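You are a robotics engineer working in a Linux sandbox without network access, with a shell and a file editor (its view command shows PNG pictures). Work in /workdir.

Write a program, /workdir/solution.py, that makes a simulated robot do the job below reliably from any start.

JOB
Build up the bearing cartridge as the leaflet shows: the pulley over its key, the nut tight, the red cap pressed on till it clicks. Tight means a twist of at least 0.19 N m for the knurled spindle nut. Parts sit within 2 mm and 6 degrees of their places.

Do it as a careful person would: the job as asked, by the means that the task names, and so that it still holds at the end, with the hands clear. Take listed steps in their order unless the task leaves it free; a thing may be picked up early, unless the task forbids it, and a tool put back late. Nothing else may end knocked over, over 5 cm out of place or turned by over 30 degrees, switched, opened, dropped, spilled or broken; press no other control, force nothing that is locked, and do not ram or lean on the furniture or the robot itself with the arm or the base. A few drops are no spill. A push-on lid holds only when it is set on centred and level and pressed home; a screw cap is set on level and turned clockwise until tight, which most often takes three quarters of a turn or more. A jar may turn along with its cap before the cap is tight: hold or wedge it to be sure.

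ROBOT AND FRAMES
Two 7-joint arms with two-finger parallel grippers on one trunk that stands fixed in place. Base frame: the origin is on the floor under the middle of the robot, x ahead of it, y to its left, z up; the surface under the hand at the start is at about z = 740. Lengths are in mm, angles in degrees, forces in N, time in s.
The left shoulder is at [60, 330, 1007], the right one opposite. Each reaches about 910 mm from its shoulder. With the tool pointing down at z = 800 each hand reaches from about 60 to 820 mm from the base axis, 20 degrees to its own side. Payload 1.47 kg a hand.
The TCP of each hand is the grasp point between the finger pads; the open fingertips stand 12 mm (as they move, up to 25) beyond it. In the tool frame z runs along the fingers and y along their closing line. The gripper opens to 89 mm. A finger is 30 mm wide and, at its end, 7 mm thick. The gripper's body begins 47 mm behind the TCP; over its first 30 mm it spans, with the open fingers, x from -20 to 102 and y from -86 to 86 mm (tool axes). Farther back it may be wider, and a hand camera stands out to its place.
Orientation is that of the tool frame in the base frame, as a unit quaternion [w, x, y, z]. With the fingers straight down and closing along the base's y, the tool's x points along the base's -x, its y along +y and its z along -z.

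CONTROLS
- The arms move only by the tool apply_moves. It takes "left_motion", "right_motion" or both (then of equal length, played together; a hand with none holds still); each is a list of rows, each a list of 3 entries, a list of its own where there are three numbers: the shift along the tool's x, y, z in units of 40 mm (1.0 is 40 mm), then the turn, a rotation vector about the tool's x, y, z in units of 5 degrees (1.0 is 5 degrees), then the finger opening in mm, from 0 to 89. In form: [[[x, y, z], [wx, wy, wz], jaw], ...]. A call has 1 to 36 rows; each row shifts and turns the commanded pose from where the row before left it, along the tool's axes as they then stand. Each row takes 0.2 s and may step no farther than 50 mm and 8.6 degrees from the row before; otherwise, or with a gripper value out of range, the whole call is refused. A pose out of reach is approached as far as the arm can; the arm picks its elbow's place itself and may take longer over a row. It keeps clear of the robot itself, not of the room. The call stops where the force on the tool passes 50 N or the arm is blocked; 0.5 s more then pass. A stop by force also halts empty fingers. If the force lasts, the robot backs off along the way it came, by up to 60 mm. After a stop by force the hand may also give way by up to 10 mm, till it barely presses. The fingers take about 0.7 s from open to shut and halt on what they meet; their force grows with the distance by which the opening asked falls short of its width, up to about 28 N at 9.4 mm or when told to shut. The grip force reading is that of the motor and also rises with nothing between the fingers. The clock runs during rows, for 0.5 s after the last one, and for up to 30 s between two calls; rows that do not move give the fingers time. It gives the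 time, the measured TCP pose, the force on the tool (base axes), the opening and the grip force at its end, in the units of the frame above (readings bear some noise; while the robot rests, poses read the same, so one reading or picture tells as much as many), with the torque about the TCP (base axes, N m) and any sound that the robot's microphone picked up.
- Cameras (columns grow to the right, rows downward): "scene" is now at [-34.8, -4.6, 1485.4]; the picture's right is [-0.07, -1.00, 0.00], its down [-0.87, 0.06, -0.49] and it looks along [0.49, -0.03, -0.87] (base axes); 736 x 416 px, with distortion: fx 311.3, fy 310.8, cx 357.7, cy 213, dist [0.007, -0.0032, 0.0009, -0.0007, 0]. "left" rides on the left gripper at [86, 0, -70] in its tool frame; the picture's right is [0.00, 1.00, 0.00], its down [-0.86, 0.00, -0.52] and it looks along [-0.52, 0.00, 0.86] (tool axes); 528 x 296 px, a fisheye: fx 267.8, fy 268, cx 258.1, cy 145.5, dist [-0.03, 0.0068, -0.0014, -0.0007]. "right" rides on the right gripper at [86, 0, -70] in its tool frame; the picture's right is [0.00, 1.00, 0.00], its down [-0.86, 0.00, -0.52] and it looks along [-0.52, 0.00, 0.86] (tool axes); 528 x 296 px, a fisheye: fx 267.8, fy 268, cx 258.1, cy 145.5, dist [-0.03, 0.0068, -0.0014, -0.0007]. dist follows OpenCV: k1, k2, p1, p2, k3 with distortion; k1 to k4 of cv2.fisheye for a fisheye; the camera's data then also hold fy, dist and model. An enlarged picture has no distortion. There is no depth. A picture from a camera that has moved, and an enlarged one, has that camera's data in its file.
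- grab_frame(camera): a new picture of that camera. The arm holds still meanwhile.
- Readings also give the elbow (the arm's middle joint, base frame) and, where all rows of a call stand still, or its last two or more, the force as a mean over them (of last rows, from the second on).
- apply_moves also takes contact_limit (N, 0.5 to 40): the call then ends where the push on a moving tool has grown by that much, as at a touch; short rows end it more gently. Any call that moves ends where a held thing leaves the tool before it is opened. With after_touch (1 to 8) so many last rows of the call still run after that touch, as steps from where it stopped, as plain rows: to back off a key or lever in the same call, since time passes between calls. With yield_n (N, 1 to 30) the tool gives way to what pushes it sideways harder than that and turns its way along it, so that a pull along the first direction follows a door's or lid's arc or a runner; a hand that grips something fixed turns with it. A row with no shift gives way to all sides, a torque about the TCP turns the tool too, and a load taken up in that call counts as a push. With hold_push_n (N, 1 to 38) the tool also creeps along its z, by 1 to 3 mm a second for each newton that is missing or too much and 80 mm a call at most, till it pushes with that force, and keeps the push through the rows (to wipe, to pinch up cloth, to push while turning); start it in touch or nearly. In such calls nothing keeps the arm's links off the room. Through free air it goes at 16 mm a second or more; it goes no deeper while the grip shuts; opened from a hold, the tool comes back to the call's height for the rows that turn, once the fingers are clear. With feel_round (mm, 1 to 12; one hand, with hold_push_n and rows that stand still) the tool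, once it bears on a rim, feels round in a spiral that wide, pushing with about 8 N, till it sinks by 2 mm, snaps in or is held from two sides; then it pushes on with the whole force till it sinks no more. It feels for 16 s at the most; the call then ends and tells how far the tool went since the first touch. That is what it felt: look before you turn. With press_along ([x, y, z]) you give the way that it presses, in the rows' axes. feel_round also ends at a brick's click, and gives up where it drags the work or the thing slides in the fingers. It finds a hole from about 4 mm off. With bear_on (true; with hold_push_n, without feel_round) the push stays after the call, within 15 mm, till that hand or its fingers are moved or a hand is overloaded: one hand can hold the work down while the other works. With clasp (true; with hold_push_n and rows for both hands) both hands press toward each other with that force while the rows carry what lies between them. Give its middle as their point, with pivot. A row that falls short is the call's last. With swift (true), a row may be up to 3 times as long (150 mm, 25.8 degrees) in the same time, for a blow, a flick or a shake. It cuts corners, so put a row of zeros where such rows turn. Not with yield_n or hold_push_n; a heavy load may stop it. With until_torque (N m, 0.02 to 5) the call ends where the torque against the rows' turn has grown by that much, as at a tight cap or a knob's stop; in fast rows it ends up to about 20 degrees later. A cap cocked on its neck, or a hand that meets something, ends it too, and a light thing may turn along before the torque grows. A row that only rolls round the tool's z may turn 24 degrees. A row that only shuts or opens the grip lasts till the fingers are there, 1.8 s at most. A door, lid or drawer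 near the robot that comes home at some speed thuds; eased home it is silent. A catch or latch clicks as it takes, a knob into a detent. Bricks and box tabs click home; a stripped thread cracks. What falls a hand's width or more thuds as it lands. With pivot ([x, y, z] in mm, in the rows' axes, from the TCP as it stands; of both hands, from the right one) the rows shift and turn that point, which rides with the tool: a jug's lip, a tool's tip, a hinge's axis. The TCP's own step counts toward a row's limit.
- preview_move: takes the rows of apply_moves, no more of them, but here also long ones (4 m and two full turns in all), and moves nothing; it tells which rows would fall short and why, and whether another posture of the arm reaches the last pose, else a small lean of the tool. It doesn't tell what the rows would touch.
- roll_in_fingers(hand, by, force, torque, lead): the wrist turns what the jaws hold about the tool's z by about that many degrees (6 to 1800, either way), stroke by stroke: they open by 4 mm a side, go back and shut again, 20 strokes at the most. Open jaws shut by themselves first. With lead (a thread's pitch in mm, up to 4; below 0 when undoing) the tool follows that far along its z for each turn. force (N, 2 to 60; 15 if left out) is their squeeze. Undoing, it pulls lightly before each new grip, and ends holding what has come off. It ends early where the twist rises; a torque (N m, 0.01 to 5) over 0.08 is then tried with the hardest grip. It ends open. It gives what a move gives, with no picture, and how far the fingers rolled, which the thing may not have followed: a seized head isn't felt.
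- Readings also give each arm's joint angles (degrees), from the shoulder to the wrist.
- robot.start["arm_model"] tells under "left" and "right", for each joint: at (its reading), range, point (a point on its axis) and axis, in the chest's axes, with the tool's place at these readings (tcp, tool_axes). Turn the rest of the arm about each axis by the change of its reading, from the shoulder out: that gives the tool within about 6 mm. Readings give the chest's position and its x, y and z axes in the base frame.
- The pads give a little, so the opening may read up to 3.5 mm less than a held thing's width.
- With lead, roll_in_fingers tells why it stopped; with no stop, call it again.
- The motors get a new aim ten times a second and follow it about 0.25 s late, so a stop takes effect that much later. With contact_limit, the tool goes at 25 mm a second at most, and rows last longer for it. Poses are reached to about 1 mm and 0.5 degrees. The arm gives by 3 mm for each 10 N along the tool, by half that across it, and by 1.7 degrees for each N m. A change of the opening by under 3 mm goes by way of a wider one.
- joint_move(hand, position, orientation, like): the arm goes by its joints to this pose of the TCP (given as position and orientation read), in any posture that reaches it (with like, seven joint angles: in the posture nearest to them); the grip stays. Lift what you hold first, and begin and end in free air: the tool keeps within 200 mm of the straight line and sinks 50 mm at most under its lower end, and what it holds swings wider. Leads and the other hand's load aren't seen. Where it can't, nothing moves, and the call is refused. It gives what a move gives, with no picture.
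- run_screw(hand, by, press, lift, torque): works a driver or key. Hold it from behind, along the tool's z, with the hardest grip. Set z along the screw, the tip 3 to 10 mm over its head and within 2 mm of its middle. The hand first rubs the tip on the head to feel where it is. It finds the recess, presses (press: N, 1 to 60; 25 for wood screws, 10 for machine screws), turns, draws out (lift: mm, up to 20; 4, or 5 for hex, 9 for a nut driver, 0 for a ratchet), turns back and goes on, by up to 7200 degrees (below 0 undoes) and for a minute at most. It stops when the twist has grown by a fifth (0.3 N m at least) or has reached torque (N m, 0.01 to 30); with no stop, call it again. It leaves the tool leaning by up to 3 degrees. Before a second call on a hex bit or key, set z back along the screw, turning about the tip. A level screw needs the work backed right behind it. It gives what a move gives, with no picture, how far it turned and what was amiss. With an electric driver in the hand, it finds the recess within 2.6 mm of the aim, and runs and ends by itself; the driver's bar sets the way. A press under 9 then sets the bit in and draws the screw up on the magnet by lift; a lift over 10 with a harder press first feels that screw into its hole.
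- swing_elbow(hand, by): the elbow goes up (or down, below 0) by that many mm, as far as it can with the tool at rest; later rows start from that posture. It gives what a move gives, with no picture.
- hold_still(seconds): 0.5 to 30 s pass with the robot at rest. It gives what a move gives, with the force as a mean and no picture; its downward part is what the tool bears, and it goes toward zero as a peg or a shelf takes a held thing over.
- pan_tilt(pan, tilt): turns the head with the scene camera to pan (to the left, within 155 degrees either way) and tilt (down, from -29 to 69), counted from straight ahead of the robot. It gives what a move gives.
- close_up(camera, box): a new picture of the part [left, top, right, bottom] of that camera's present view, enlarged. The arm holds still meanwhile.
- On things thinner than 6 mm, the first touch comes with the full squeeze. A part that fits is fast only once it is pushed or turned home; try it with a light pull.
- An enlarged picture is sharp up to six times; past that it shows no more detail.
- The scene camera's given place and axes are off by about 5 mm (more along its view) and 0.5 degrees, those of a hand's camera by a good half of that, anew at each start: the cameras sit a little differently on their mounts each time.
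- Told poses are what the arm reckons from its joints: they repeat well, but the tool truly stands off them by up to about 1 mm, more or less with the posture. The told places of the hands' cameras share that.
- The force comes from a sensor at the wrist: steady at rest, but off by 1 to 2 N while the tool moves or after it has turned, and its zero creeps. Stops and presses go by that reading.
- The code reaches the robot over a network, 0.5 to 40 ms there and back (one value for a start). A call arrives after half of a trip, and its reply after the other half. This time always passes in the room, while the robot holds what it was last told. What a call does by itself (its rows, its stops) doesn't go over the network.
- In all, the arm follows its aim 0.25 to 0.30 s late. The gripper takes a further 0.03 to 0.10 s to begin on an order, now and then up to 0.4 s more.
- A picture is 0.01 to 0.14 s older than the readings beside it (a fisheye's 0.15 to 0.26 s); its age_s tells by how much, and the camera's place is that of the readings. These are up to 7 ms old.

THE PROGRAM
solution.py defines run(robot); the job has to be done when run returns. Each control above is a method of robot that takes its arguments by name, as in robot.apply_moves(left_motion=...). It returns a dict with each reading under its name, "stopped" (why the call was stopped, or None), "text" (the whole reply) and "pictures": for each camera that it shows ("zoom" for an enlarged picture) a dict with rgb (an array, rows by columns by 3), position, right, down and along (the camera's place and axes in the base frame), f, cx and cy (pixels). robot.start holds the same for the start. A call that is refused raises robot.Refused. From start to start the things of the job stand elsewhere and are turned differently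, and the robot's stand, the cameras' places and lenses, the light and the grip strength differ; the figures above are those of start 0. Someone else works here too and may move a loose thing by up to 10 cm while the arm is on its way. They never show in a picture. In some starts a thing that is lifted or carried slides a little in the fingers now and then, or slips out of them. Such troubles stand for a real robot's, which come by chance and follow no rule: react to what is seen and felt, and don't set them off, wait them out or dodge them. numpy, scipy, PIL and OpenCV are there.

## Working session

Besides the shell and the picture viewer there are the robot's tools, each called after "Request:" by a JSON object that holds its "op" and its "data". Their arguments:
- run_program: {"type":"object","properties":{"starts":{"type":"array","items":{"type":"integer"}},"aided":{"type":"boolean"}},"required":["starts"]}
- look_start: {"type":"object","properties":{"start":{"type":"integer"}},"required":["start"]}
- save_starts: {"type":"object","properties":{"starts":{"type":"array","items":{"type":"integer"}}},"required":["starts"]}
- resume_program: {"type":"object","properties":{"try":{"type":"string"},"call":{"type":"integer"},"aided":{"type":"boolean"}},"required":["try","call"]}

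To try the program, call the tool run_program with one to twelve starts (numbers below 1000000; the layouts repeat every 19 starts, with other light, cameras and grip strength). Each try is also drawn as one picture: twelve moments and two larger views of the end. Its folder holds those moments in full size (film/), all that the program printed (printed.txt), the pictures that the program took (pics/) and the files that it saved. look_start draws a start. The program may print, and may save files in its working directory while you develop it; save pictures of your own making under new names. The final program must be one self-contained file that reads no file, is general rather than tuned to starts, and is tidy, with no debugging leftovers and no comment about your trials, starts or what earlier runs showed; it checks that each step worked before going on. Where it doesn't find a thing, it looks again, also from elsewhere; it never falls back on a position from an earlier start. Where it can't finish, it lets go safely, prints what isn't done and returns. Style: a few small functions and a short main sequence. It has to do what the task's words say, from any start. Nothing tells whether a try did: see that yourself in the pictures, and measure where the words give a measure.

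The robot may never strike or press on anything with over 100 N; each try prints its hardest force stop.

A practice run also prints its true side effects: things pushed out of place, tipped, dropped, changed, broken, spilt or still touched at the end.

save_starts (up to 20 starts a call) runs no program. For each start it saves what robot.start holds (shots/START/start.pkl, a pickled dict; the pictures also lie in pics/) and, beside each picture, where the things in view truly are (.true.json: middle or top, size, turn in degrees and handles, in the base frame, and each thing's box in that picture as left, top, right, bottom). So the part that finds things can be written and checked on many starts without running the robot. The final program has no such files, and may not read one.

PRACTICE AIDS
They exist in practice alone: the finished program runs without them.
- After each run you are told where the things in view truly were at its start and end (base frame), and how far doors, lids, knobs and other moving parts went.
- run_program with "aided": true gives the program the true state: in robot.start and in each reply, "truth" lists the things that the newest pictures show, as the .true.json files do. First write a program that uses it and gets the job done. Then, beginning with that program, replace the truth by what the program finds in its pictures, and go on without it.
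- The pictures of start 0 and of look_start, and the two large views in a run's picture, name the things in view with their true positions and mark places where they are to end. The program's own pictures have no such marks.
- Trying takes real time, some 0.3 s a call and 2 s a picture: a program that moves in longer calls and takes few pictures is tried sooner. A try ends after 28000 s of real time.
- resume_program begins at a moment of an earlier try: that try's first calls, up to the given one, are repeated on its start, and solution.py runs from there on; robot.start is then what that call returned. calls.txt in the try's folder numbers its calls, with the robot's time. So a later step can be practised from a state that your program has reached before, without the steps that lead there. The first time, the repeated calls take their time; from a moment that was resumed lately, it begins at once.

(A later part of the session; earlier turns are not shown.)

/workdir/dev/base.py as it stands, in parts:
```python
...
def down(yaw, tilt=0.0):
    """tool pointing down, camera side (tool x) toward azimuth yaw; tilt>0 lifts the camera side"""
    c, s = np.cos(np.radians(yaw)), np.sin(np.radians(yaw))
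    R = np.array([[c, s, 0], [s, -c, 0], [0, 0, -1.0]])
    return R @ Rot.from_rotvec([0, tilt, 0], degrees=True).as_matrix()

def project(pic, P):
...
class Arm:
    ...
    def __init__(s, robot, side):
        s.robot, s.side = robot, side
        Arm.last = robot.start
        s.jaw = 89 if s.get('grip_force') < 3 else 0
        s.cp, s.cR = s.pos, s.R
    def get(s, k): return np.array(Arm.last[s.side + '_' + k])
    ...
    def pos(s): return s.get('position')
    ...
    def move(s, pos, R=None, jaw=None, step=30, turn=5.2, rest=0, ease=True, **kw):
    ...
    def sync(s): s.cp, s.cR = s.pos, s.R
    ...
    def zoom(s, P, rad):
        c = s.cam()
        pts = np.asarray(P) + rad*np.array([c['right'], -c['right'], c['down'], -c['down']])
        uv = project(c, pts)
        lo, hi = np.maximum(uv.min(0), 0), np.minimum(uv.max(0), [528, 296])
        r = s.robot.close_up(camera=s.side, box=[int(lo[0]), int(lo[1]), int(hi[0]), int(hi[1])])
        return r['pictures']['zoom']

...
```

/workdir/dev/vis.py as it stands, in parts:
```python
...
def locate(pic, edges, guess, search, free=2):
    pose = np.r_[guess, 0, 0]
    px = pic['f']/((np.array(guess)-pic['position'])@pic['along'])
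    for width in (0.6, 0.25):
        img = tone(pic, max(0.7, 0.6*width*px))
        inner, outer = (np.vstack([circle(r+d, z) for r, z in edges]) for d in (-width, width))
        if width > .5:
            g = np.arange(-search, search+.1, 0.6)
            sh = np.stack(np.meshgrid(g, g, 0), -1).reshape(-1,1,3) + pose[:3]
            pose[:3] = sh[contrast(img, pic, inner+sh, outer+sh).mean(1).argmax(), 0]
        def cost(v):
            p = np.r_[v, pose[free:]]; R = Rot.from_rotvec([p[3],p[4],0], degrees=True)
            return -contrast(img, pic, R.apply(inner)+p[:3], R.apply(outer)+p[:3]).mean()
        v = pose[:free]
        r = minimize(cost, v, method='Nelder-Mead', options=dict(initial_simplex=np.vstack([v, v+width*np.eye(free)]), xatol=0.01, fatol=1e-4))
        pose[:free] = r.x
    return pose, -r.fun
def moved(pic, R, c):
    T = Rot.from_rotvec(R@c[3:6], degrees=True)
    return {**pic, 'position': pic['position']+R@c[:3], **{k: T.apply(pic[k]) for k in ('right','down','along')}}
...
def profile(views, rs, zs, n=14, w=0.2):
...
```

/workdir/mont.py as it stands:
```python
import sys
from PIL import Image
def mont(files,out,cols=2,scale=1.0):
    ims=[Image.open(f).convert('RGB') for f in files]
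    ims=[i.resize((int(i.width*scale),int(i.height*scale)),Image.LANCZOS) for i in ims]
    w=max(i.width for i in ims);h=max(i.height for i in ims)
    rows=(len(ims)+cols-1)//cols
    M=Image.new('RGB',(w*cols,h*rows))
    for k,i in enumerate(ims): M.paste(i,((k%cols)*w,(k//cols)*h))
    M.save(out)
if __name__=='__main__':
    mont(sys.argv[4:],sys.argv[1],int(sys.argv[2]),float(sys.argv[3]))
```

View /tmp/m.png

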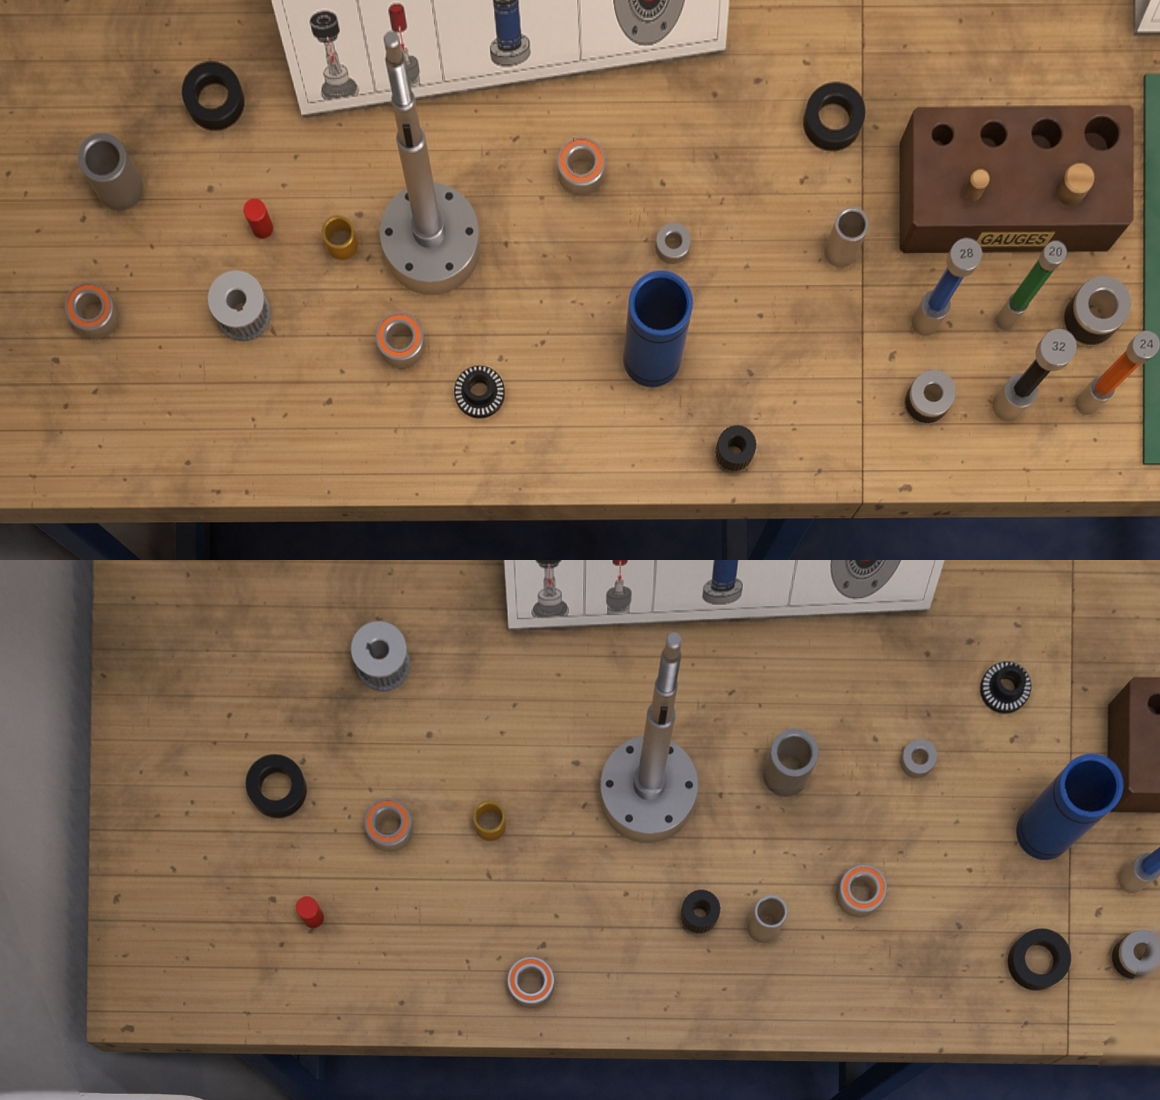

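```bash
cd /workdir; cat > dev/e6.py <<'EOF'

def run(robot):
    L, Rr = Arm(robot, 'left'), Arm(robot, 'right')
    q = Rot.from_matrix(down(0)).as_quat(scalar_first=True).tolist()
    def park(A):
        Arm.last = robot.joint_move(hand=A.side, position=[380,330 if A is L else -330,1180], orientation=q, like=[0,-25,0,110,0,95,0]); A.sync()
    park(L); park(Rr)
    robot.pan_tilt(pan=0, tilt=55)
    r = robot.grab_frame(camera='scene')
    out = dict(scene=r['pictures']['scene'], truth=r['truth'], zooms=[])
    for box in ([140,85,372,215],[362,85,594,215],[140,205,372,335],[362,205,594,335]):
        out['zooms'].append(robot.close_up(camera='scene', box=box)['pictures']['zoom'])
    pickle.dump(out, open('survey.pkl','wb'))
    sp = np.array([641,20.])
    out = []
    A = Rr
    for d, th, z in ((-110,0,950),(0,0,1000),(50,62,950),(110,0,950)):
        A.sync()
        A.move([*sp,z], down(31+d, th), rest=1)
        c = A.cam()
        a = np.linspace(0,6.28,24)
        pts = np.vstack([np.c_[sp[0]+r*np.cos(a), sp[1]+r*np.sin(a), a*0+zz] for r,zz in ((55,756),(16,916))])
        uv = project(c, pts); lo, hi = np.maximum(uv.min(0),0), np.minimum(uv.max(0),[528,296])
        r = robot.close_up(camera=A.side, box=[*map(int,lo),*map(int,hi)])
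        out.append(dict(name='spindle', pic=r['pictures']['zoom'], R=A.R))
    for name, x, y, od, h in [('disc',637,-285,50,12),('housing',444,-277,58,67),('bearing',494,-140,47,12),('cover',637,-158,58,10),('narrow',658,-82,32,30),('nut',497,-19,38,17),('cap',533,45,22,20),('pulley',460,112,52,18),('ring',534,105,32,14),('washer',659,139,34,8),('wide',735,158,46,30)]:
        for k in (0, 1):
            R = down(90, 31)
            cam = np.array([min(x,660), y-(110 if k else 0), 1040 if x > 600 and y > -200 else 960])
            A.sync(); A.move([*A.pos[:2],950]); A.move([*(cam - R @ [86,0,-70])[:2],950], R)
            A.move(cam - R @ [86,0,-70], R, rest=1)
            out.append(dict(name=name, pic=A.zoom([x,y,740+h/2], od*0.6+h*0.2+3), R=A.R, at=(x,y,od,h)))
    pickle.dump(out, open('cal.pkl','wb'))
EOF
cat dev/base.py dev/e6.py > solution.py
```

```text
(no output)
```

Request:
{"op": "run_program", "data": {"starts": [3], "aided": true}}

```text
start 3: the program ran to its end; ended at 134 s after 104 calls; force stops 0; side effects: none; picture: runs/009_start3/film.png
truly, at the start (base frame, mm): bearing cover middle [665.0, 266.0, 745.0], turned -11.0 degrees; ball bearing middle [561.0, 300.0, 746.0], turned 102.0 degrees; ball bearing middle [594.0, 395.0, 746.0], turned -129.0 degrees; narrow spacer middle [658.0, -82.0, 755.0], turned 28.0 degrees; wide spacer middle [735.0, 158.0, 755.0], turned -178.0 degrees; ball bearing middle [494.0, -140.0, 746.0], turned -59.0 degrees; spindle housing middle [444.0, -277.0, 773.0], turned 98.0 degrees; brass distance ring middle [534.0, 105.0, 747.0], turned 162.0 degrees; bearing cover middle [637.0, -158.0, 745.0], turned 0.0 degrees; toothed pulley middle [460.0, 112.0, 749.0], turned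 9.0 degrees; encoder disc middle [637.0, -285.0, 746.0], turned 176.0 degrees; thrust washer middle [659.0, 139.0, 744.0], turned 133.0 degrees; knurled spindle nut middle [497.0, -19.0, 749.0], turned 60.0 degrees; end cap middle [533.0, 45.0, 750.0], turned 152.0 degrees; upright spindle middle [641.0, 20.0, 828.0], turned -90.0 degrees
truly, at the end (base frame, mm): bearing cover middle [665.0, 266.0, 745.0], turned -11.0 degrees; ball bearing middle [561.0, 300.0, 746.0], turned 102.0 degrees; ball bearing middle [594.0, 395.0, 746.0], turned -129.0 degrees; narrow spacer middle [658.0, -82.0, 755.0], turned 28.0 degrees; wide spacer middle [735.0, 158.0, 755.0], turned -178.0 degrees; ball bearing middle [494.0, -140.0, 746.0], turned -59.0 degrees; spindle housing middle [429.0, -332.0, 773.0], turned 98.0 degrees; brass distance ring middle [534.0, 105.0, 747.0], turned 162.0 degrees; bearing cover middle [637.0, -158.0, 745.0], turned 0.0 degrees; toothed pulley middle [460.0, 112.0, 749.0], turned 9.0 degrees; encoder disc middle [637.0, -285.0, 746.0], turned 176.0 degrees; thrust washer middle [659.0, 139.0, 744.0], turned 133.0 degrees; knurled spindle nut middle [497.0, -19.0, 749.0], turned 60.0 degrees; end cap middle [533.0, 45.0, 750.0], turned 152.0 degrees; upright spindle middle [641.0, 20.0, 828.0], turned -90.0 degrees; leaflet middle [913.0, -9.0, 873.0], turned -89.0 degrees
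```

```bash
cd /workdir; d=$(ls -d runs/* | tail -1);  python3 mont.py /tmp/m.png 6 0.55 $(ls $d/pics/*zoom.png | tail -22); cd dev; cat > t4.py <<'EOF'
from vis import *
D = pickle.load(open('../runs/009_start3/cal.pkl','rb'))
sp=np.array([641,20.])
TIP=[(4.9,0),(6,-2)]; FL=[(47.6,0)]
V=[o for o in D if o['name']=='spindle']
for o in V:
    o['tip'],a=locate(o['pic'],TIP,[*sp,916],8); o['fl'],b=locate(o['pic'],FL,[*sp,756],8,3)
def res(c):
    r=[c[:3]/10,c[3:6]/1]
    for o in V:
        p=moved(o['pic'],o['R'],c)
        for k,z in (('tip',916),('fl',756)):
            P=np.r_[c[6:8],z]
            r.append((project(p,P)-project(o['pic'],o[k][:3]))*np.linalg.norm(P-p['position'])/p['f'])
    return np.concatenate(r)
s=least_squares(res,np.r_[np.zeros(6),sp]); print(s.x, s.fun[6:])
P=D[4:]
for a,b in zip(P[::2],P[1::2]):
    x,y,od,h=a['at']; pa,pb=(moved(o['pic'],o['R'],s.x) for o in (a,b))
    hh = 4 if a['name']=='disc' else h
    c=locate(pa,[(od/2-.2,hh-.3)],[x,y,740],3)[0][:3]
    for it in range(2):
        pr=profile([(pa,c)],np.arange(3,od/2+2,.1),np.array([hh-.3]),6)
        c=locate(pa,[p[:2] for p in pr[:3]],c,1)[0][:3]
    c2=locate(pb,[p[:2] for p in pr[:3]],c,1)[0][:3]
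    print(a['name'],c,c2-c,[(p[0],p[2]) for p in pr]); print('     ',profile([(pb,c2)],np.arange(3,od/2+2,.1),np.arange(-2,h+2,.25),7))
EOF
python3 t4.py
```

```text
[ -0.34  -1.98   4.09   0.11  -0.14   0.17 640.37  20.73] [ 0.01  0.18 -0.24  0.12  0.2  -0.    0.24  0.01 -0.08  0.04 -0.03 -0.03  0.06 -0.32 -0.17 -0.02]
disc [ 636 -284  740] [0 0 0] [(24.4, 0.48), (10.2, 0.45), (10.8, 0.37), (14.9, 0.37), (25.3, 0.36), (15.9, 0.3)]
      [(24.4, 3.25, 0.44), (8.2, 6.5, 0.39), (9.8, 10.75, 0.39), (26.1, 1.75, 0.36), (7.2, 4.25, 0.35), (25.4, 1.0, 0.34), (10.8, 1.0, 0.32)]
housing [ 439 -275  740] [0 1 0] [(29.8, 0.08), (20.0, 0.08), (21.1, 0.08), (20.5, 0.08), (21.5, 0.07), (17.8, 0.07)]
      [(4.4, -0.5, 0.22), (3.0, 2.75, 0.19), (3.0, 13.75, 0.13), (3.3, 14.25, 0.13), (6.4, 4.0, 0.12), (19.3, 32.0, 0.12), (7.2, 6.0, 0.11)]
bearing [ 492 -139  740] [ 1 -1  0] [(12.8, 0.41), (21.7, 0.33), (23.5, 0.31), (19.8, 0.29), (16.8, 0.27), (14.4, 0.26)]
      [(21.6, 11.75, 0.35), (22.3, 10.5, 0.35), (11.5, 3.5, 0.34), (10.3, 6.25, 0.33), (14.2, 9.75, 0.33), (12.7, 12.25, 0.32), (14.9, 11.5, 0.31)]
cover [ 636 -157  740] [1 0 0] [(16.9, 0.54), (28.8, 0.53), (16.2, 0.39), (17.6, 0.36), (13.6, 0.11), (13.1, 0.1)]
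      [(28.6, 10.25, 0.6), (29.0, 9.25, 0.58), (17.3, 9.75, 0.57), (16.4, 8.75, 0.54), (16.7, 7.5, 0.47), (15.4, 3.0, 0.41), (30.3, 6.0, 0.34)]
narrow [656 -81 740] [0 0 0] [(12.8, 0.38), (12.0, 0.34), (16.2, 0.31), (14.5, 0.28), (14.9, 0.27), (14.1, 0.27)]
      [(14.6, 30.25, 0.37), (14.5, 25.75, 0.37), (14.1, 27.0, 0.36), (14.2, 30.75, 0.35), (9.0, 9.0, 0.3), (12.3, 30.0, 0.29), (12.1, 31.0, 0.28)]
nut [496 -18 740] [0 0 0] [(8.4, 0.5), (18.9, 0.41), (18.3, 0.39), (7.7, 0.36), (9.6, 0.31), (20.3, 0.08)]
      [(4.4, 6.75, 0.35), (8.4, 15.5, 0.34), (17.8, 16.75, 0.3), (19.9, 14.25, 0.29), (6.2, 10.5, 0.28), (6.7, 11.5, 0.28), (9.5, 17.5, 0.28)]
cap [532  45 740] [ 0 -1  0] [(11.3, 0.31), (9.9, 0.3), (12.1, 0.23), (9.1, 0.2), (4.1, 0.06), (5.4, 0.06)]
      [(10.4, 21.75, 0.3), (10.8, 21.75, 0.29), (11.4, 21.5, 0.27), (11.7, 5.0, 0.24), (9.9, 1.25, 0.22), (9.6, 0.5, 0.22), (8.6, -2.0, 0.2)]
pulley [458 111 740] [ 1 -1  0] [(9.3, 0.31), (8.3, 0.26), (10.3, 0.25), (11.1, 0.22), (12.2, 0.19), (25.7, 0.18)]
      [(9.5, 19.75, 0.27), (8.7, 19.75, 0.27), (11.0, 17.5, 0.26), (10.5, 18.75, 0.25), (7.0, 8.5, 0.25), (5.7, 11.0, 0.24), (27.8, 19.75, 0.21)]
ring [532 106 740] [0 0 0] [(14.7, 0.42), (12.2, 0.36), (16.9, 0.29), (13.4, 0.24), (11.3, 0.21), (10.4, 0.16)]
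      [(9.3, 5.0, 0.3), (14.1, 13.25, 0.28), (10.6, 1.5, 0.26), (14.2, 10.75, 0.25), (13.5, 11.5, 0.24), (11.4, 11.25, 0.23), (14.7, 12.0, 0.23)]
washer [657 139 740] [ 1 -1  0] [(8.3, 0.42), (17.3, 0.33), (15.9, 0.27), (7.4, 0.26), (9.7, 0.25), (6.7, 0.13)]
      [(8.5, 9.75, 0.49), (7.5, 6.5, 0.39), (16.7, 9.75, 0.38), (17.7, 7.75, 0.26), (18.1, 7.0, 0.26), (13.0, -1.75, 0.21), (9.4, 9.75, 0.21)]
wide [734 157 740] [0 0 0] [(16.8, 0.4), (23.4, 0.22), (15.8, 0.2), (22.3, 0.2), (21.7, 0.2), (18.4, 0.17)]
      [(16.6, 31.0, 0.42), (22.6, 31.75, 0.27), (19.8, 25.0, 0.23), (10.3, 16.5, 0.22), (13.6, 10.0, 0.22), (15.4, 6.25, 0.21), (14.6, 7.75, 0.19)]
```

View /tmp/m.png

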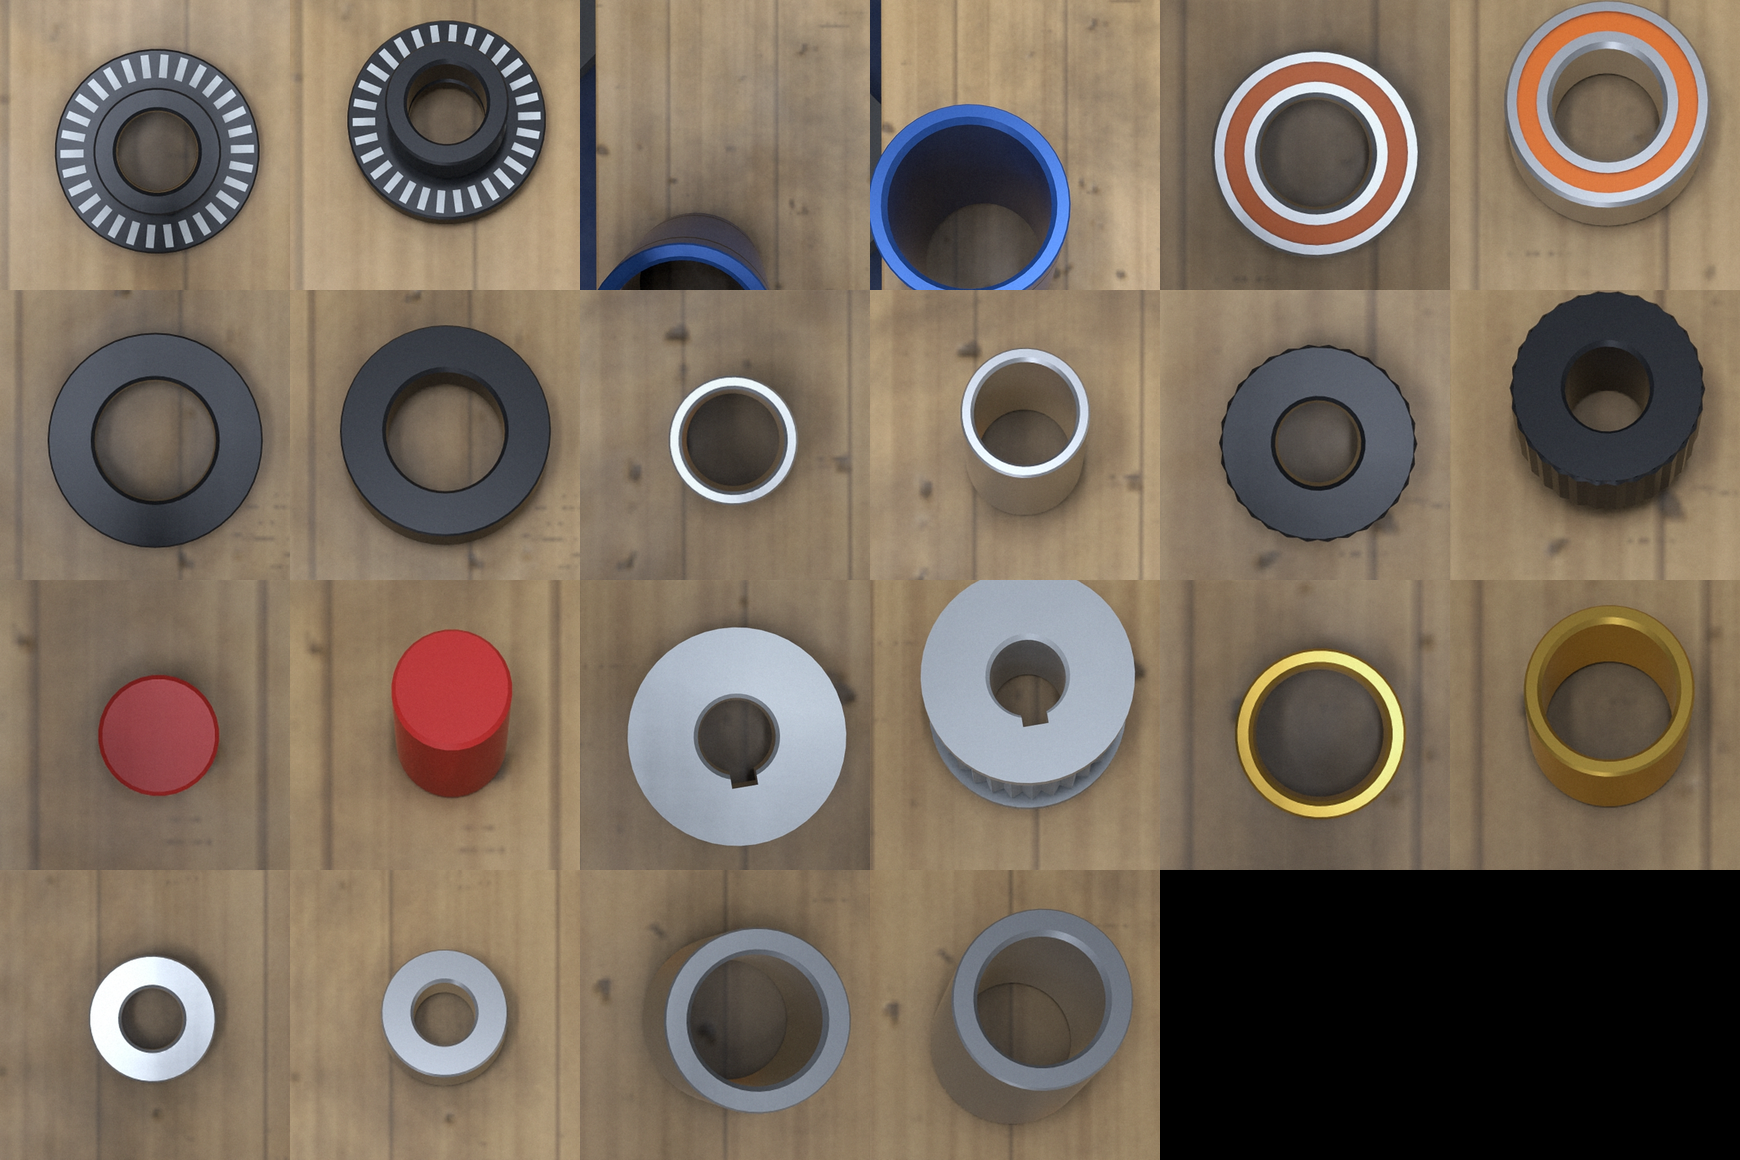

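```bash
cd /workdir/dev; cat > t4.py <<'EOF'
from vis import *
np.set_printoptions(precision=2)
D = pickle.load(open('../runs/009_start3/cal.pkl','rb'))
sp=np.array([641,20.])
TIP=[(4.9,0),(6,-2)]; FL=[(47.6,0)]
V=[o for o in D if o['name']=='spindle']
for o in V:
    o['tip'],a=locate(o['pic'],TIP,[*sp,916],8); o['fl'],b=locate(o['pic'],FL,[*sp,756],8,3); print(o['tip'][:3],o['fl'][:3],a,b)
def res(c):
    r=[c[:3]/10,c[3:6]/1]
    for o in V:
        p=moved(o['pic'],o['R'],c)
        for k,z in (('tip',916),('fl',756)):
            P=np.r_[c[6:8],z]
            r.append((project(p,P)-project(o['pic'],o[k][:3]))*np.linalg.norm(P-p['position'])/p['f'])
        r.append([0.5*(np.linalg.norm(P-p['position'])-np.linalg.norm(o[k][:3]-o['pic']['position']))])
    return np.concatenate(r)
s=least_squares(res,np.r_[np.zeros(6),sp]); print(s.x, s.fun[6:])
P=D[4:]
for a,b in zip(P[::2],P[1::2]):
    x,y,od,h=a['at']; pa,pb=(moved(o['pic'],o['R'],s.x) for o in (a,b))
    if a['name']=='housing': pa=pb; x,y=429,-332
    hh = 4 if a['name']=='disc' else h
    c=locate(pa,[(od/2-.2,hh-.3)],[x,y,740.],3)[0][:3]
    for it in range(2):
        pr=profile([(pa,c)],np.arange(3,od/2+2,.1),np.array([hh+0.]),6)
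        c=locate(pa,[p[:2] for p in pr[:3]],c,1)[0][:3]
    c2=locate(pb,[p[:2] for p in pr[:2]],c,2)[0][:3]
    print(a['name'],c-[x,y,740],c2-c,[(p[0],p[2]) for p in pr]); print('     ',profile([(pb,c2)],np.arange(3,od/2+2,.1),np.arange(-2,h+2,.25),7))
EOF
python3 t4.py
```

```text
[637.47  22.84 916.  ] [637.72  19.09 759.95] 0.28475767374038696 0.4426605999469757
[640.28  17.93 916.  ] [642.75  19.12 760.31] 0.5936761498451233 0.644311785697937
[642.5  17.6 916. ] [642.98  17.52 758.79] 0.6521625518798828 0.5685515999794006
[644.34  20.65 916.  ] [641.29  23.66 760.42] 0.2830455005168915 0.5125104784965515
[ -0.54  -1.96   4.27   0.11  -0.12   0.17 640.37  20.76] [ 0.01  0.22 -0.24  0.1  -0.07  0.17 -0.05  0.22 -0.06  0.11 -0.09  0.09 -0.03  0.1   0.13  0.09 -0.34 -0.13 -0.1   0.15]
disc [-0.62  0.11  0.  ] [ 0.62 -1.11  0.  ] [(24.8, 0.67), (15.3, 0.61), (10.9, 0.61), (10.1, 0.52), (18.0, 0.33), (23.6, 0.27)]
      [(24.3, 7.25, 0.61), (24.7, 6.5, 0.58), (25.2, 5.25, 0.52), (9.7, 13.5, 0.49), (9.4, 13.75, 0.46), (23.7, 8.25, 0.43), (23.9, 6.0, 0.42)]
housing [-0.57  0.57  0.  ] [ 0.02 -0.04  0.  ] [(25.1, 0.54), (28.8, 0.48), (28.4, 0.43), (23.2, 0.39), (3.9, 0.09), (4.3, 0.09)]
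      [(23.6, 65.5, 0.58), (25.1, 67.25, 0.56), (28.4, 67.5, 0.49), (28.8, 66.75, 0.48), (24.5, 63.5, 0.38), (24.3, 68.75, 0.36), (29.0, 54.75, 0.23)]
bearing [0.13 0.38 0.  ] [-0.6  -0.29  0.  ] [(13.2, 0.47), (23.1, 0.39), (20.1, 0.37), (16.4, 0.35), (22.3, 0.34), (15.6, 0.33)]
      [(20.2, 13.0, 0.46), (16.0, 13.0, 0.44), (12.9, 11.5, 0.43), (23.1, 12.0, 0.4), (22.8, 12.75, 0.4), (11.8, 3.25, 0.39), (13.3, 12.75, 0.36)]
cover [-0.51  0.82  0.  ] [ 0.63 -0.11  0.  ] [(29.0, 0.72), (17.4, 0.7), (28.5, 0.65), (16.3, 0.63), (14.0, 0.11), (29.9, 0.1)]
      [(28.9, 9.75, 0.62), (17.3, 10.25, 0.6), (28.6, 10.75, 0.6), (16.3, 9.25, 0.56), (16.9, 11.5, 0.51), (16.7, 8.0, 0.46), (15.4, 3.75, 0.42)]
narrow [-1.18  0.72  0.  ] [0.56 0.03 0.  ] [(13.4, 0.73), (15.5, 0.72), (12.6, 0.47), (11.4, 0.44), (9.6, 0.08), (17.1, 0.08)]
      [(15.5, 30.0, 0.65), (13.4, 30.0, 0.64), (12.9, 28.25, 0.59), (14.5, 24.75, 0.41), (15.0, 26.25, 0.34), (9.2, 9.75, 0.29), (7.7, 13.25, 0.27)]
nut [-0.39  0.58  0.  ] [ 0.25 -0.33  0.  ] [(9.0, 0.76), (18.7, 0.7), (8.2, 0.7), (18.2, 0.7), (7.6, 0.31), (6.4, 0.16)]
      [(18.7, 16.75, 0.6), (8.2, 16.5, 0.58), (18.3, 17.5, 0.54), (9.0, 17.25, 0.51), (4.5, 8.0, 0.35), (7.5, 14.0, 0.33), (6.5, 12.0, 0.29)]
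cap [-1.04  0.04  0.  ] [ 0.52 -0.19  0.  ] [(10.6, 0.58), (11.2, 0.36), (12.9, 0.09), (3.2, 0.06), (7.7, 0.06), (4.2, 0.06)]
      [(10.9, 20.25, 0.52), (10.3, 21.25, 0.42), (11.3, 2.25, 0.28), (10.7, 0.75, 0.28), (9.1, 16.25, 0.2), (8.2, 14.5, 0.17), (7.6, 13.25, 0.17)]
pulley [-0.45 -0.65  0.  ] [ 0.51 -0.02  0.  ] [(27.0, 0.67), (10.7, 0.58), (9.6, 0.54), (8.7, 0.21), (7.0, 0.13), (7.7, 0.11)]
      [(9.6, 17.0, 0.6), (27.0, 18.0, 0.53), (10.6, 18.0, 0.36), (10.9, 14.5, 0.3), (7.0, 6.0, 0.3), (27.0, 1.5, 0.26), (3.3, -2.0, 0.21)]
ring [-0.32  0.35  0.  ] [0.44 0.27 0.  ] [(13.4, 0.78), (15.5, 0.77), (12.6, 0.34), (11.8, 0.33), (11.2, 0.2), (17.1, 0.11)]
      [(13.5, 14.0, 0.52), (16.0, 13.5, 0.51), (12.7, 13.0, 0.46), (15.6, 14.25, 0.46), (11.5, 3.0, 0.38), (14.5, 9.75, 0.33), (9.9, 5.75, 0.33)]
washer [-1.52  0.82  0.  ] [ 0.65 -0.57  0.  ] [(9.0, 0.74), (16.5, 0.73), (8.1, 0.51), (7.4, 0.16), (17.6, 0.13), (4.7, 0.12)]
      [(16.5, 8.0, 0.6), (9.0, 8.0, 0.6), (8.5, 6.25, 0.5), (7.5, 3.0, 0.39), (17.9, 4.25, 0.26), (18.2, 3.5, 0.26), (6.1, -1.25, 0.22)]
wide [-0.15  0.09  0.  ] [ 0.22 -0.08  0.  ] [(17.5, 0.59), (22.5, 0.54), (16.0, 0.28), (7.4, 0.11), (8.0, 0.1), (6.9, 0.09)]
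      [(17.5, 30.0, 0.47), (16.7, 28.0, 0.44), (16.3, 28.75, 0.42), (22.9, 29.25, 0.39), (22.5, 30.0, 0.37), (20.0, 21.75, 0.24), (13.8, 6.5, 0.23)]
```

```bash
cd /workdir/dev; cat > main.py <<'EOF'
"""Builds up the bearing cartridge on its upright spindle.

The scene camera finds the parts, and a hand camera measures each one on the bench and again in
the fingers. The lower parts are held from the side, so that the hand passes the spindle and
carries them right down to their seats; the upper ones are held from above.
Lengths are in mm and angles in degrees. The place of a part is the middle of its underside.
"""
from collections import Counter, namedtuple

import cv2
import numpy as np
from scipy.optimize import least_squares, minimize
from scipy.spatial.transform import Rotation

# ---------------------------------------------------------------- the parts

# face: (inner radius, outer radius, height) of a flat band in the part's colour.
# edges: (radius, height) of its further circular edges. grip: (width, height of the fingertips).
Kind = namedtuple("Kind", "name colour radius height face edges grip")
COVER = Kind("bearing cover", "black", 29, 10, (17.3, 28.5, 10), ((29, 9.5), (16.3, 9)), (58, 1))
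BEARING = Kind("ball bearing", "orange", 23.5, 12, (16, 20.2, 12),
               ((23, 12), (13.4, 12), (12.6, 11.2)), (47, 1))
NARROW = Kind("narrow spacer", "steel", 16, 30, (13.4, 15.5, 30), ((16, 29.5), (12.6, 29.2)), (32, 12))
WIDE = Kind("wide spacer", "steel", 23, 30, (17.5, 22.5, 30), ((23, 29.5), (16.3, 28.8)), (46, 12))
HOUSING = Kind("spindle housing", "blue", 29, 67, (25.1, 28.3, 67), ((29, 66.3), (23.6, 65.5)), (58, 45))
RING = Kind("brass ring", "brass", 16, 14, (13.4, 15.5, 14), ((16, 13.5), (12.6, 13.2)), (32, 2))
PULLEY = Kind("toothed pulley", "steel", 27, 18, (10.6, 27, 18), ((9.6, 17),), (52.5, 3.5))
DISC = Kind("encoder disc", "black", 25, 12, (10.6, 15.3, 12), ((24.8, 5), (9.6, 11)), (32, 6))
WASHER = Kind("thrust washer", "steel", 17, 8, (9, 16.5, 8), ((17, 7.5), (8.2, 7.2)), (34, 1))
NUT = Kind("spindle nut", "black", 19, 17, (9, 18.4, 17), ((8.2, 16.2),), (38, 4))
CAP = Kind("end cap", "red", 11, 20, (0, 10.5, 20), ((11, 19.5),), (22, 4))
FLANGE = Kind("spindle", "steel", 48, 16, (0, 47.6, 16), (), None)
TIP = Kind("spindle tip", "steel", 6, 176, (0, 4.9, 176), ((6, 174),), None)

# The leaflet's order, with the height of each seat over the bench.
STEPS = [(COVER, 16), (BEARING, 26), (BEARING, 38), (NARROW, 50), (WIDE, 50), (BEARING, 80),
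         (HOUSING, 26), (RING, 92), (COVER, 93), (PULLEY, 106), (DISC, 124), (WASHER, 136),
         (NUT, 144), (CAP, 164)]

BENCH = 740.0
UP = np.array([0.0, 0.0, 1.0])
CARRY = TIP.height + 16           # height of a carried part over the bench
UPRIGHT, LEANING, SIDEWAYS = 0, 25, 63    # tilts of the hand from the vertical
DEEPEST_UPRIGHT = 105             # below this seat an upright hand's palm meets the spindle's tip


class Trouble(Exception):
    """A step did not go as planned."""


# ---------------------------------------------------------------- pictures

def project(pic, points):
    """Pixels at which a picture shows points of the base frame."""
    rel = np.asarray(points, float) - pic["position"]
    x, y, z = (rel @ pic[axis] for axis in ("right", "down", "along"))
    if pic.get("model") == "fisheye":
        off_axis = np.hypot(x, y) + 1e-9
        angle = np.arctan2(off_axis, z)
        scale = angle * np.polyval([*pic["dist"][::-1], 1], angle ** 2) / off_axis
    else:
        scale = 1 / np.maximum(z, 1)
    return np.stack([pic["f"] * x * scale + pic["cx"], pic["f"] * y * scale + pic["cy"]], -1)


def sample(image, pic, points):
    """An image's values where its picture shows these points."""
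    pixels = project(pic, points).astype(np.float32)
    values = cv2.remap(image, pixels.reshape(-1, *pixels.shape[-2:]), None, cv2.INTER_LINEAR,
                       borderMode=cv2.BORDER_REPLICATE)
    return values.reshape(pixels.shape[:-1] + image.shape[2:])


def tones(pic, blur=0.6):
    """The picture's colours as logarithms, whose differences don't depend on the light."""
    return cv2.GaussianBlur(np.log(pic["rgb"].astype(np.float32) + 20), (0, 0), blur)


def remounted(pic, shift, turn=Rotation.identity()):
    """The picture with its camera shifted and turned."""
    axes = {axis: turn.apply(np.array(pic[axis])) for axis in ("right", "down", "along")}
    return {**pic, **axes, "position": pic["position"] + shift}


def close_up(robot, camera, view, points):
    """An enlarged picture of these points, given the camera's present whole view."""
    pixels, size = project(view, points), np.array(view["rgb"].shape[1::-1])
    low = np.clip(pixels.min(0), 0, size - 20)
    high = np.clip(pixels.max(0), low + 20, size)
    return robot.close_up(camera=camera, box=[int(v) for v in (*low, *high)])["pictures"]["zoom"]


def heading(angle):
    angle = np.radians(angle)
    return np.stack([np.cos(angle), np.sin(angle), np.zeros_like(angle)], -1)


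def circle(radius, height, count=60):
    return radius * heading(np.linspace(0, 360, count, endpoint=False)) + height * UP


def lattice(*axes):
    return np.stack(np.meshgrid(*axes, indexing="ij"), -1).astype(float)


def edges_of(kind):
    inner, outer, height = kind.face
    return [(radius, height) for radius in (inner, outer) if radius] + list(kind.edges)


def contrast(image, pic, one_side, other_side):
    """How well (0 to 1) an edge shows between two rows of points."""
    step = np.linalg.norm(sample(image, pic, one_side) - sample(image, pic, other_side), axis=-1)
    return (step / (step + 0.4)).mean(-1)


def locate(pic, kind, guess, reach, hinge=None):
    """Fits a part's edges to a close picture, within reach (x, y, z) of the guess.

    Gives its place, its lean about the hinge axis (if there is one) and how well it fits.
    """
    pixels_per_mm = pic["f"] / ((guess + kind.height * UP - pic["position"]) @ pic["along"])
    free = np.flatnonzero([*reach, hinge is not None])
    shifts = lattice(*(np.linspace(-r, r, 2 * round(r / 0.7) + 1) for r in reach)).reshape(-1, 1, 3)
    pose = None
    for gap in (0.6, 0.25):
        image = tones(pic, max(0.7, 0.6 * gap * pixels_per_mm))
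        sides = [np.vstack([circle(r + d, h) for r, h in edges_of(kind)]) for d in (-gap, gap)]
        if pose is None:
            best = contrast(image, pic, *(guess + shifts + side for side in sides)).argmax()
            pose = np.append(guess + shifts[best, 0], 0)

        def misfit(values):
            pose[free] = values
            lean = Rotation.from_rotvec(pose[3] * (UP if hinge is None else hinge), degrees=True)
            return -contrast(image, pic, *(pose[:3] + lean.apply(side) for side in sides))

        simplex = pose[free] + gap * np.eye(len(free) + 1, len(free), -1)
        fit = -misfit(minimize(misfit, pose[free], method="Nelder-Mead",
                               options={"initial_simplex": simplex, "xatol": 0.01}).x)
    return pose[:3], pose[3], fit


def turned(points, angles):
    """The points turned about the vertical by each of the angles."""
    return points @ Rotation.from_rotvec(np.outer(-angles, UP), degrees=True).as_matrix()


def key_direction(pics, foot):
    """Where the spindle's dark key points; it lies midway between two of the six dark bolts."""
    angles = np.arange(0, 360, 0.5)
    key = lattice([10, 12], np.linspace(-2.8, 2.8, 5), np.linspace(110, 121, 6)).reshape(-1, 3)
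    bolts = np.vstack([39 * heading(a) + circle(3.4, FLANGE.height, 12) for a in range(30, 360, 60)])
    light = sum(sample(tones(pic), pic, foot + turned(marks, angles)).mean((1, 2))
                for pic in pics for marks in (key, bolts))
    return angles[light.argmin()]


def keyway_direction(pic, place):
    """Where the slot in the pulley's bore points."""
    def outline(grow):
        flanks = lattice(np.linspace(10.3, 12, 5), [-3.2 - grow, 3.2 + grow], PULLEY.height)
        end = lattice(12.5 + grow, np.linspace(-2.7, 2.7, 8), PULLEY.height)
        return place + turned(np.vstack([flanks.reshape(-1, 3), end.reshape(-1, 3)]), angles)

    angles = np.arange(0, 360, 0.5)
    fits = sum(contrast(tones(pic, 1), pic, outline(-gap), outline(gap)) for gap in (0.25, 0.6))
    return angles[fits.argmax()]


# ---------------------------------------------------------------- the bench from above

MAP = lattice(np.arange(150, 950), np.arange(-680, 680), BENCH)[:, :, 0]    # one cell per mm


def top_view(pics):
    """Pictures from one viewpoint laid on the map, as tones relative to the wood's."""
    top = np.zeros(MAP.shape, np.float32)
    for pic in pics:
        image = tones(pic)
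        warmth = image[..., 0] - image[..., 2]
        wood = np.median(image[warmth >= np.percentile(warmth, 85) - 0.2], 0)
        pixels = project(pic, MAP)
        shown = ((pixels >= 0) & (pixels < image.shape[1::-1])).all(-1)
        top[shown] = sample(image - wood, pic, MAP)[shown]
    return top


def colour_masks(top):
    red, green, blue = top.transpose(2, 0, 1)
    light, cool = top.mean(-1), blue - red
    return {"steel": (cool > 0.25) & (cool < 1.1) & (light > -0.55),
            "black": (cool > 0.2) & (cool < 1.1) & (light < -0.25),
            "blue": cool > 1.1,
            "brass": (green - blue > 0.2) & (red - green < 0.25),
            "orange": (red - green > 0.15) & (cool < -0.1) & (blue - green < 0.2),
            "red": (red - green > 0.45) & (blue - green > 0.15),
            "not wood": (abs(red - green) > 0.22) | (abs(blue - green) > 0.2) | (light < -0.6)}


def at_height(layer, eye, height):
    """A layer of the top view, shrunk so that things of this height lie over their own feet."""
    grow = (eye[2] - BENCH) / (eye[2] - BENCH - height)
    row, column = (eye - MAP[0, 0])[:2] * (1 - grow)
    return cv2.warpAffine(layer.astype(np.float32), np.array([[grow, 0, column], [0, grow, row]]),
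                          layer.shape[::-1], flags=cv2.INTER_LINEAR | cv2.WARP_INVERSE_MAP)


def edge_field(top):
    """Edge directions as the cosine and sine of the doubled angle, fading out for weak edges."""
    across, down = (cv2.Sobel(top, -1, *order, scale=1 / 8) for order in ((1, 0), (0, 1)))
    power = (across ** 2 + down ** 2).sum(-1) + 0.04 ** 2
    return (across ** 2 - down ** 2).sum(-1) / power, (2 * across * down).sum(-1) / power


def likeness(kind, mask, field, eye):
    """A map of how much (0 to 1) each place looks like this part, by its colour and its edges."""
    down, across = np.mgrid[-52:53, -52:53]
    radius, angle = np.hypot(across, down), 2 * np.arctan2(down, across)

    def mean(layer, height, band, weight=1):
        return cv2.filter2D(at_height(layer, eye, height), -1, band * weight / band.sum())

    inner, outer, height = kind.face
    colour = mean(mask, height, (radius >= inner) & (radius <= outer))
    rims = [sum(mean(layer, h, abs(radius - r) < 0.8, wave(angle))
                for layer, wave in zip(field, (np.cos, np.sin))) for r, h in edges_of(kind)[:3]]
    return np.minimum(colour / 0.7, 1) * np.min(rims, 0)


def find_parts(pics, kinds):
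    """Likely places of these kinds of part, as (likeness, kind, place)."""
    top = top_view(pics)
    masks, field = colour_masks(top), edge_field(top)
    found = []
    for kind in kinds:
        score = likeness(kind, masks[kind.colour], field, pics[0]["position"])
        peaks = (score > 0.35) & (score == cv2.dilate(score, np.ones((21, 21))))
        found += [(value, kind, place) for value, place in zip(score[peaks], MAP[peaks])]
    return found


def choose_parts(found, wanted, foot):
    """The likeliest finds that don't overlap, no more than wanted of each kind, as (kind, place)."""
    chosen, room = [], Counter(wanted)
    for _, kind, place in sorted(found, key=lambda find: -find[0]):
        apart = (np.linalg.norm(place - spot) > 0.8 * (kind.radius + other.radius)
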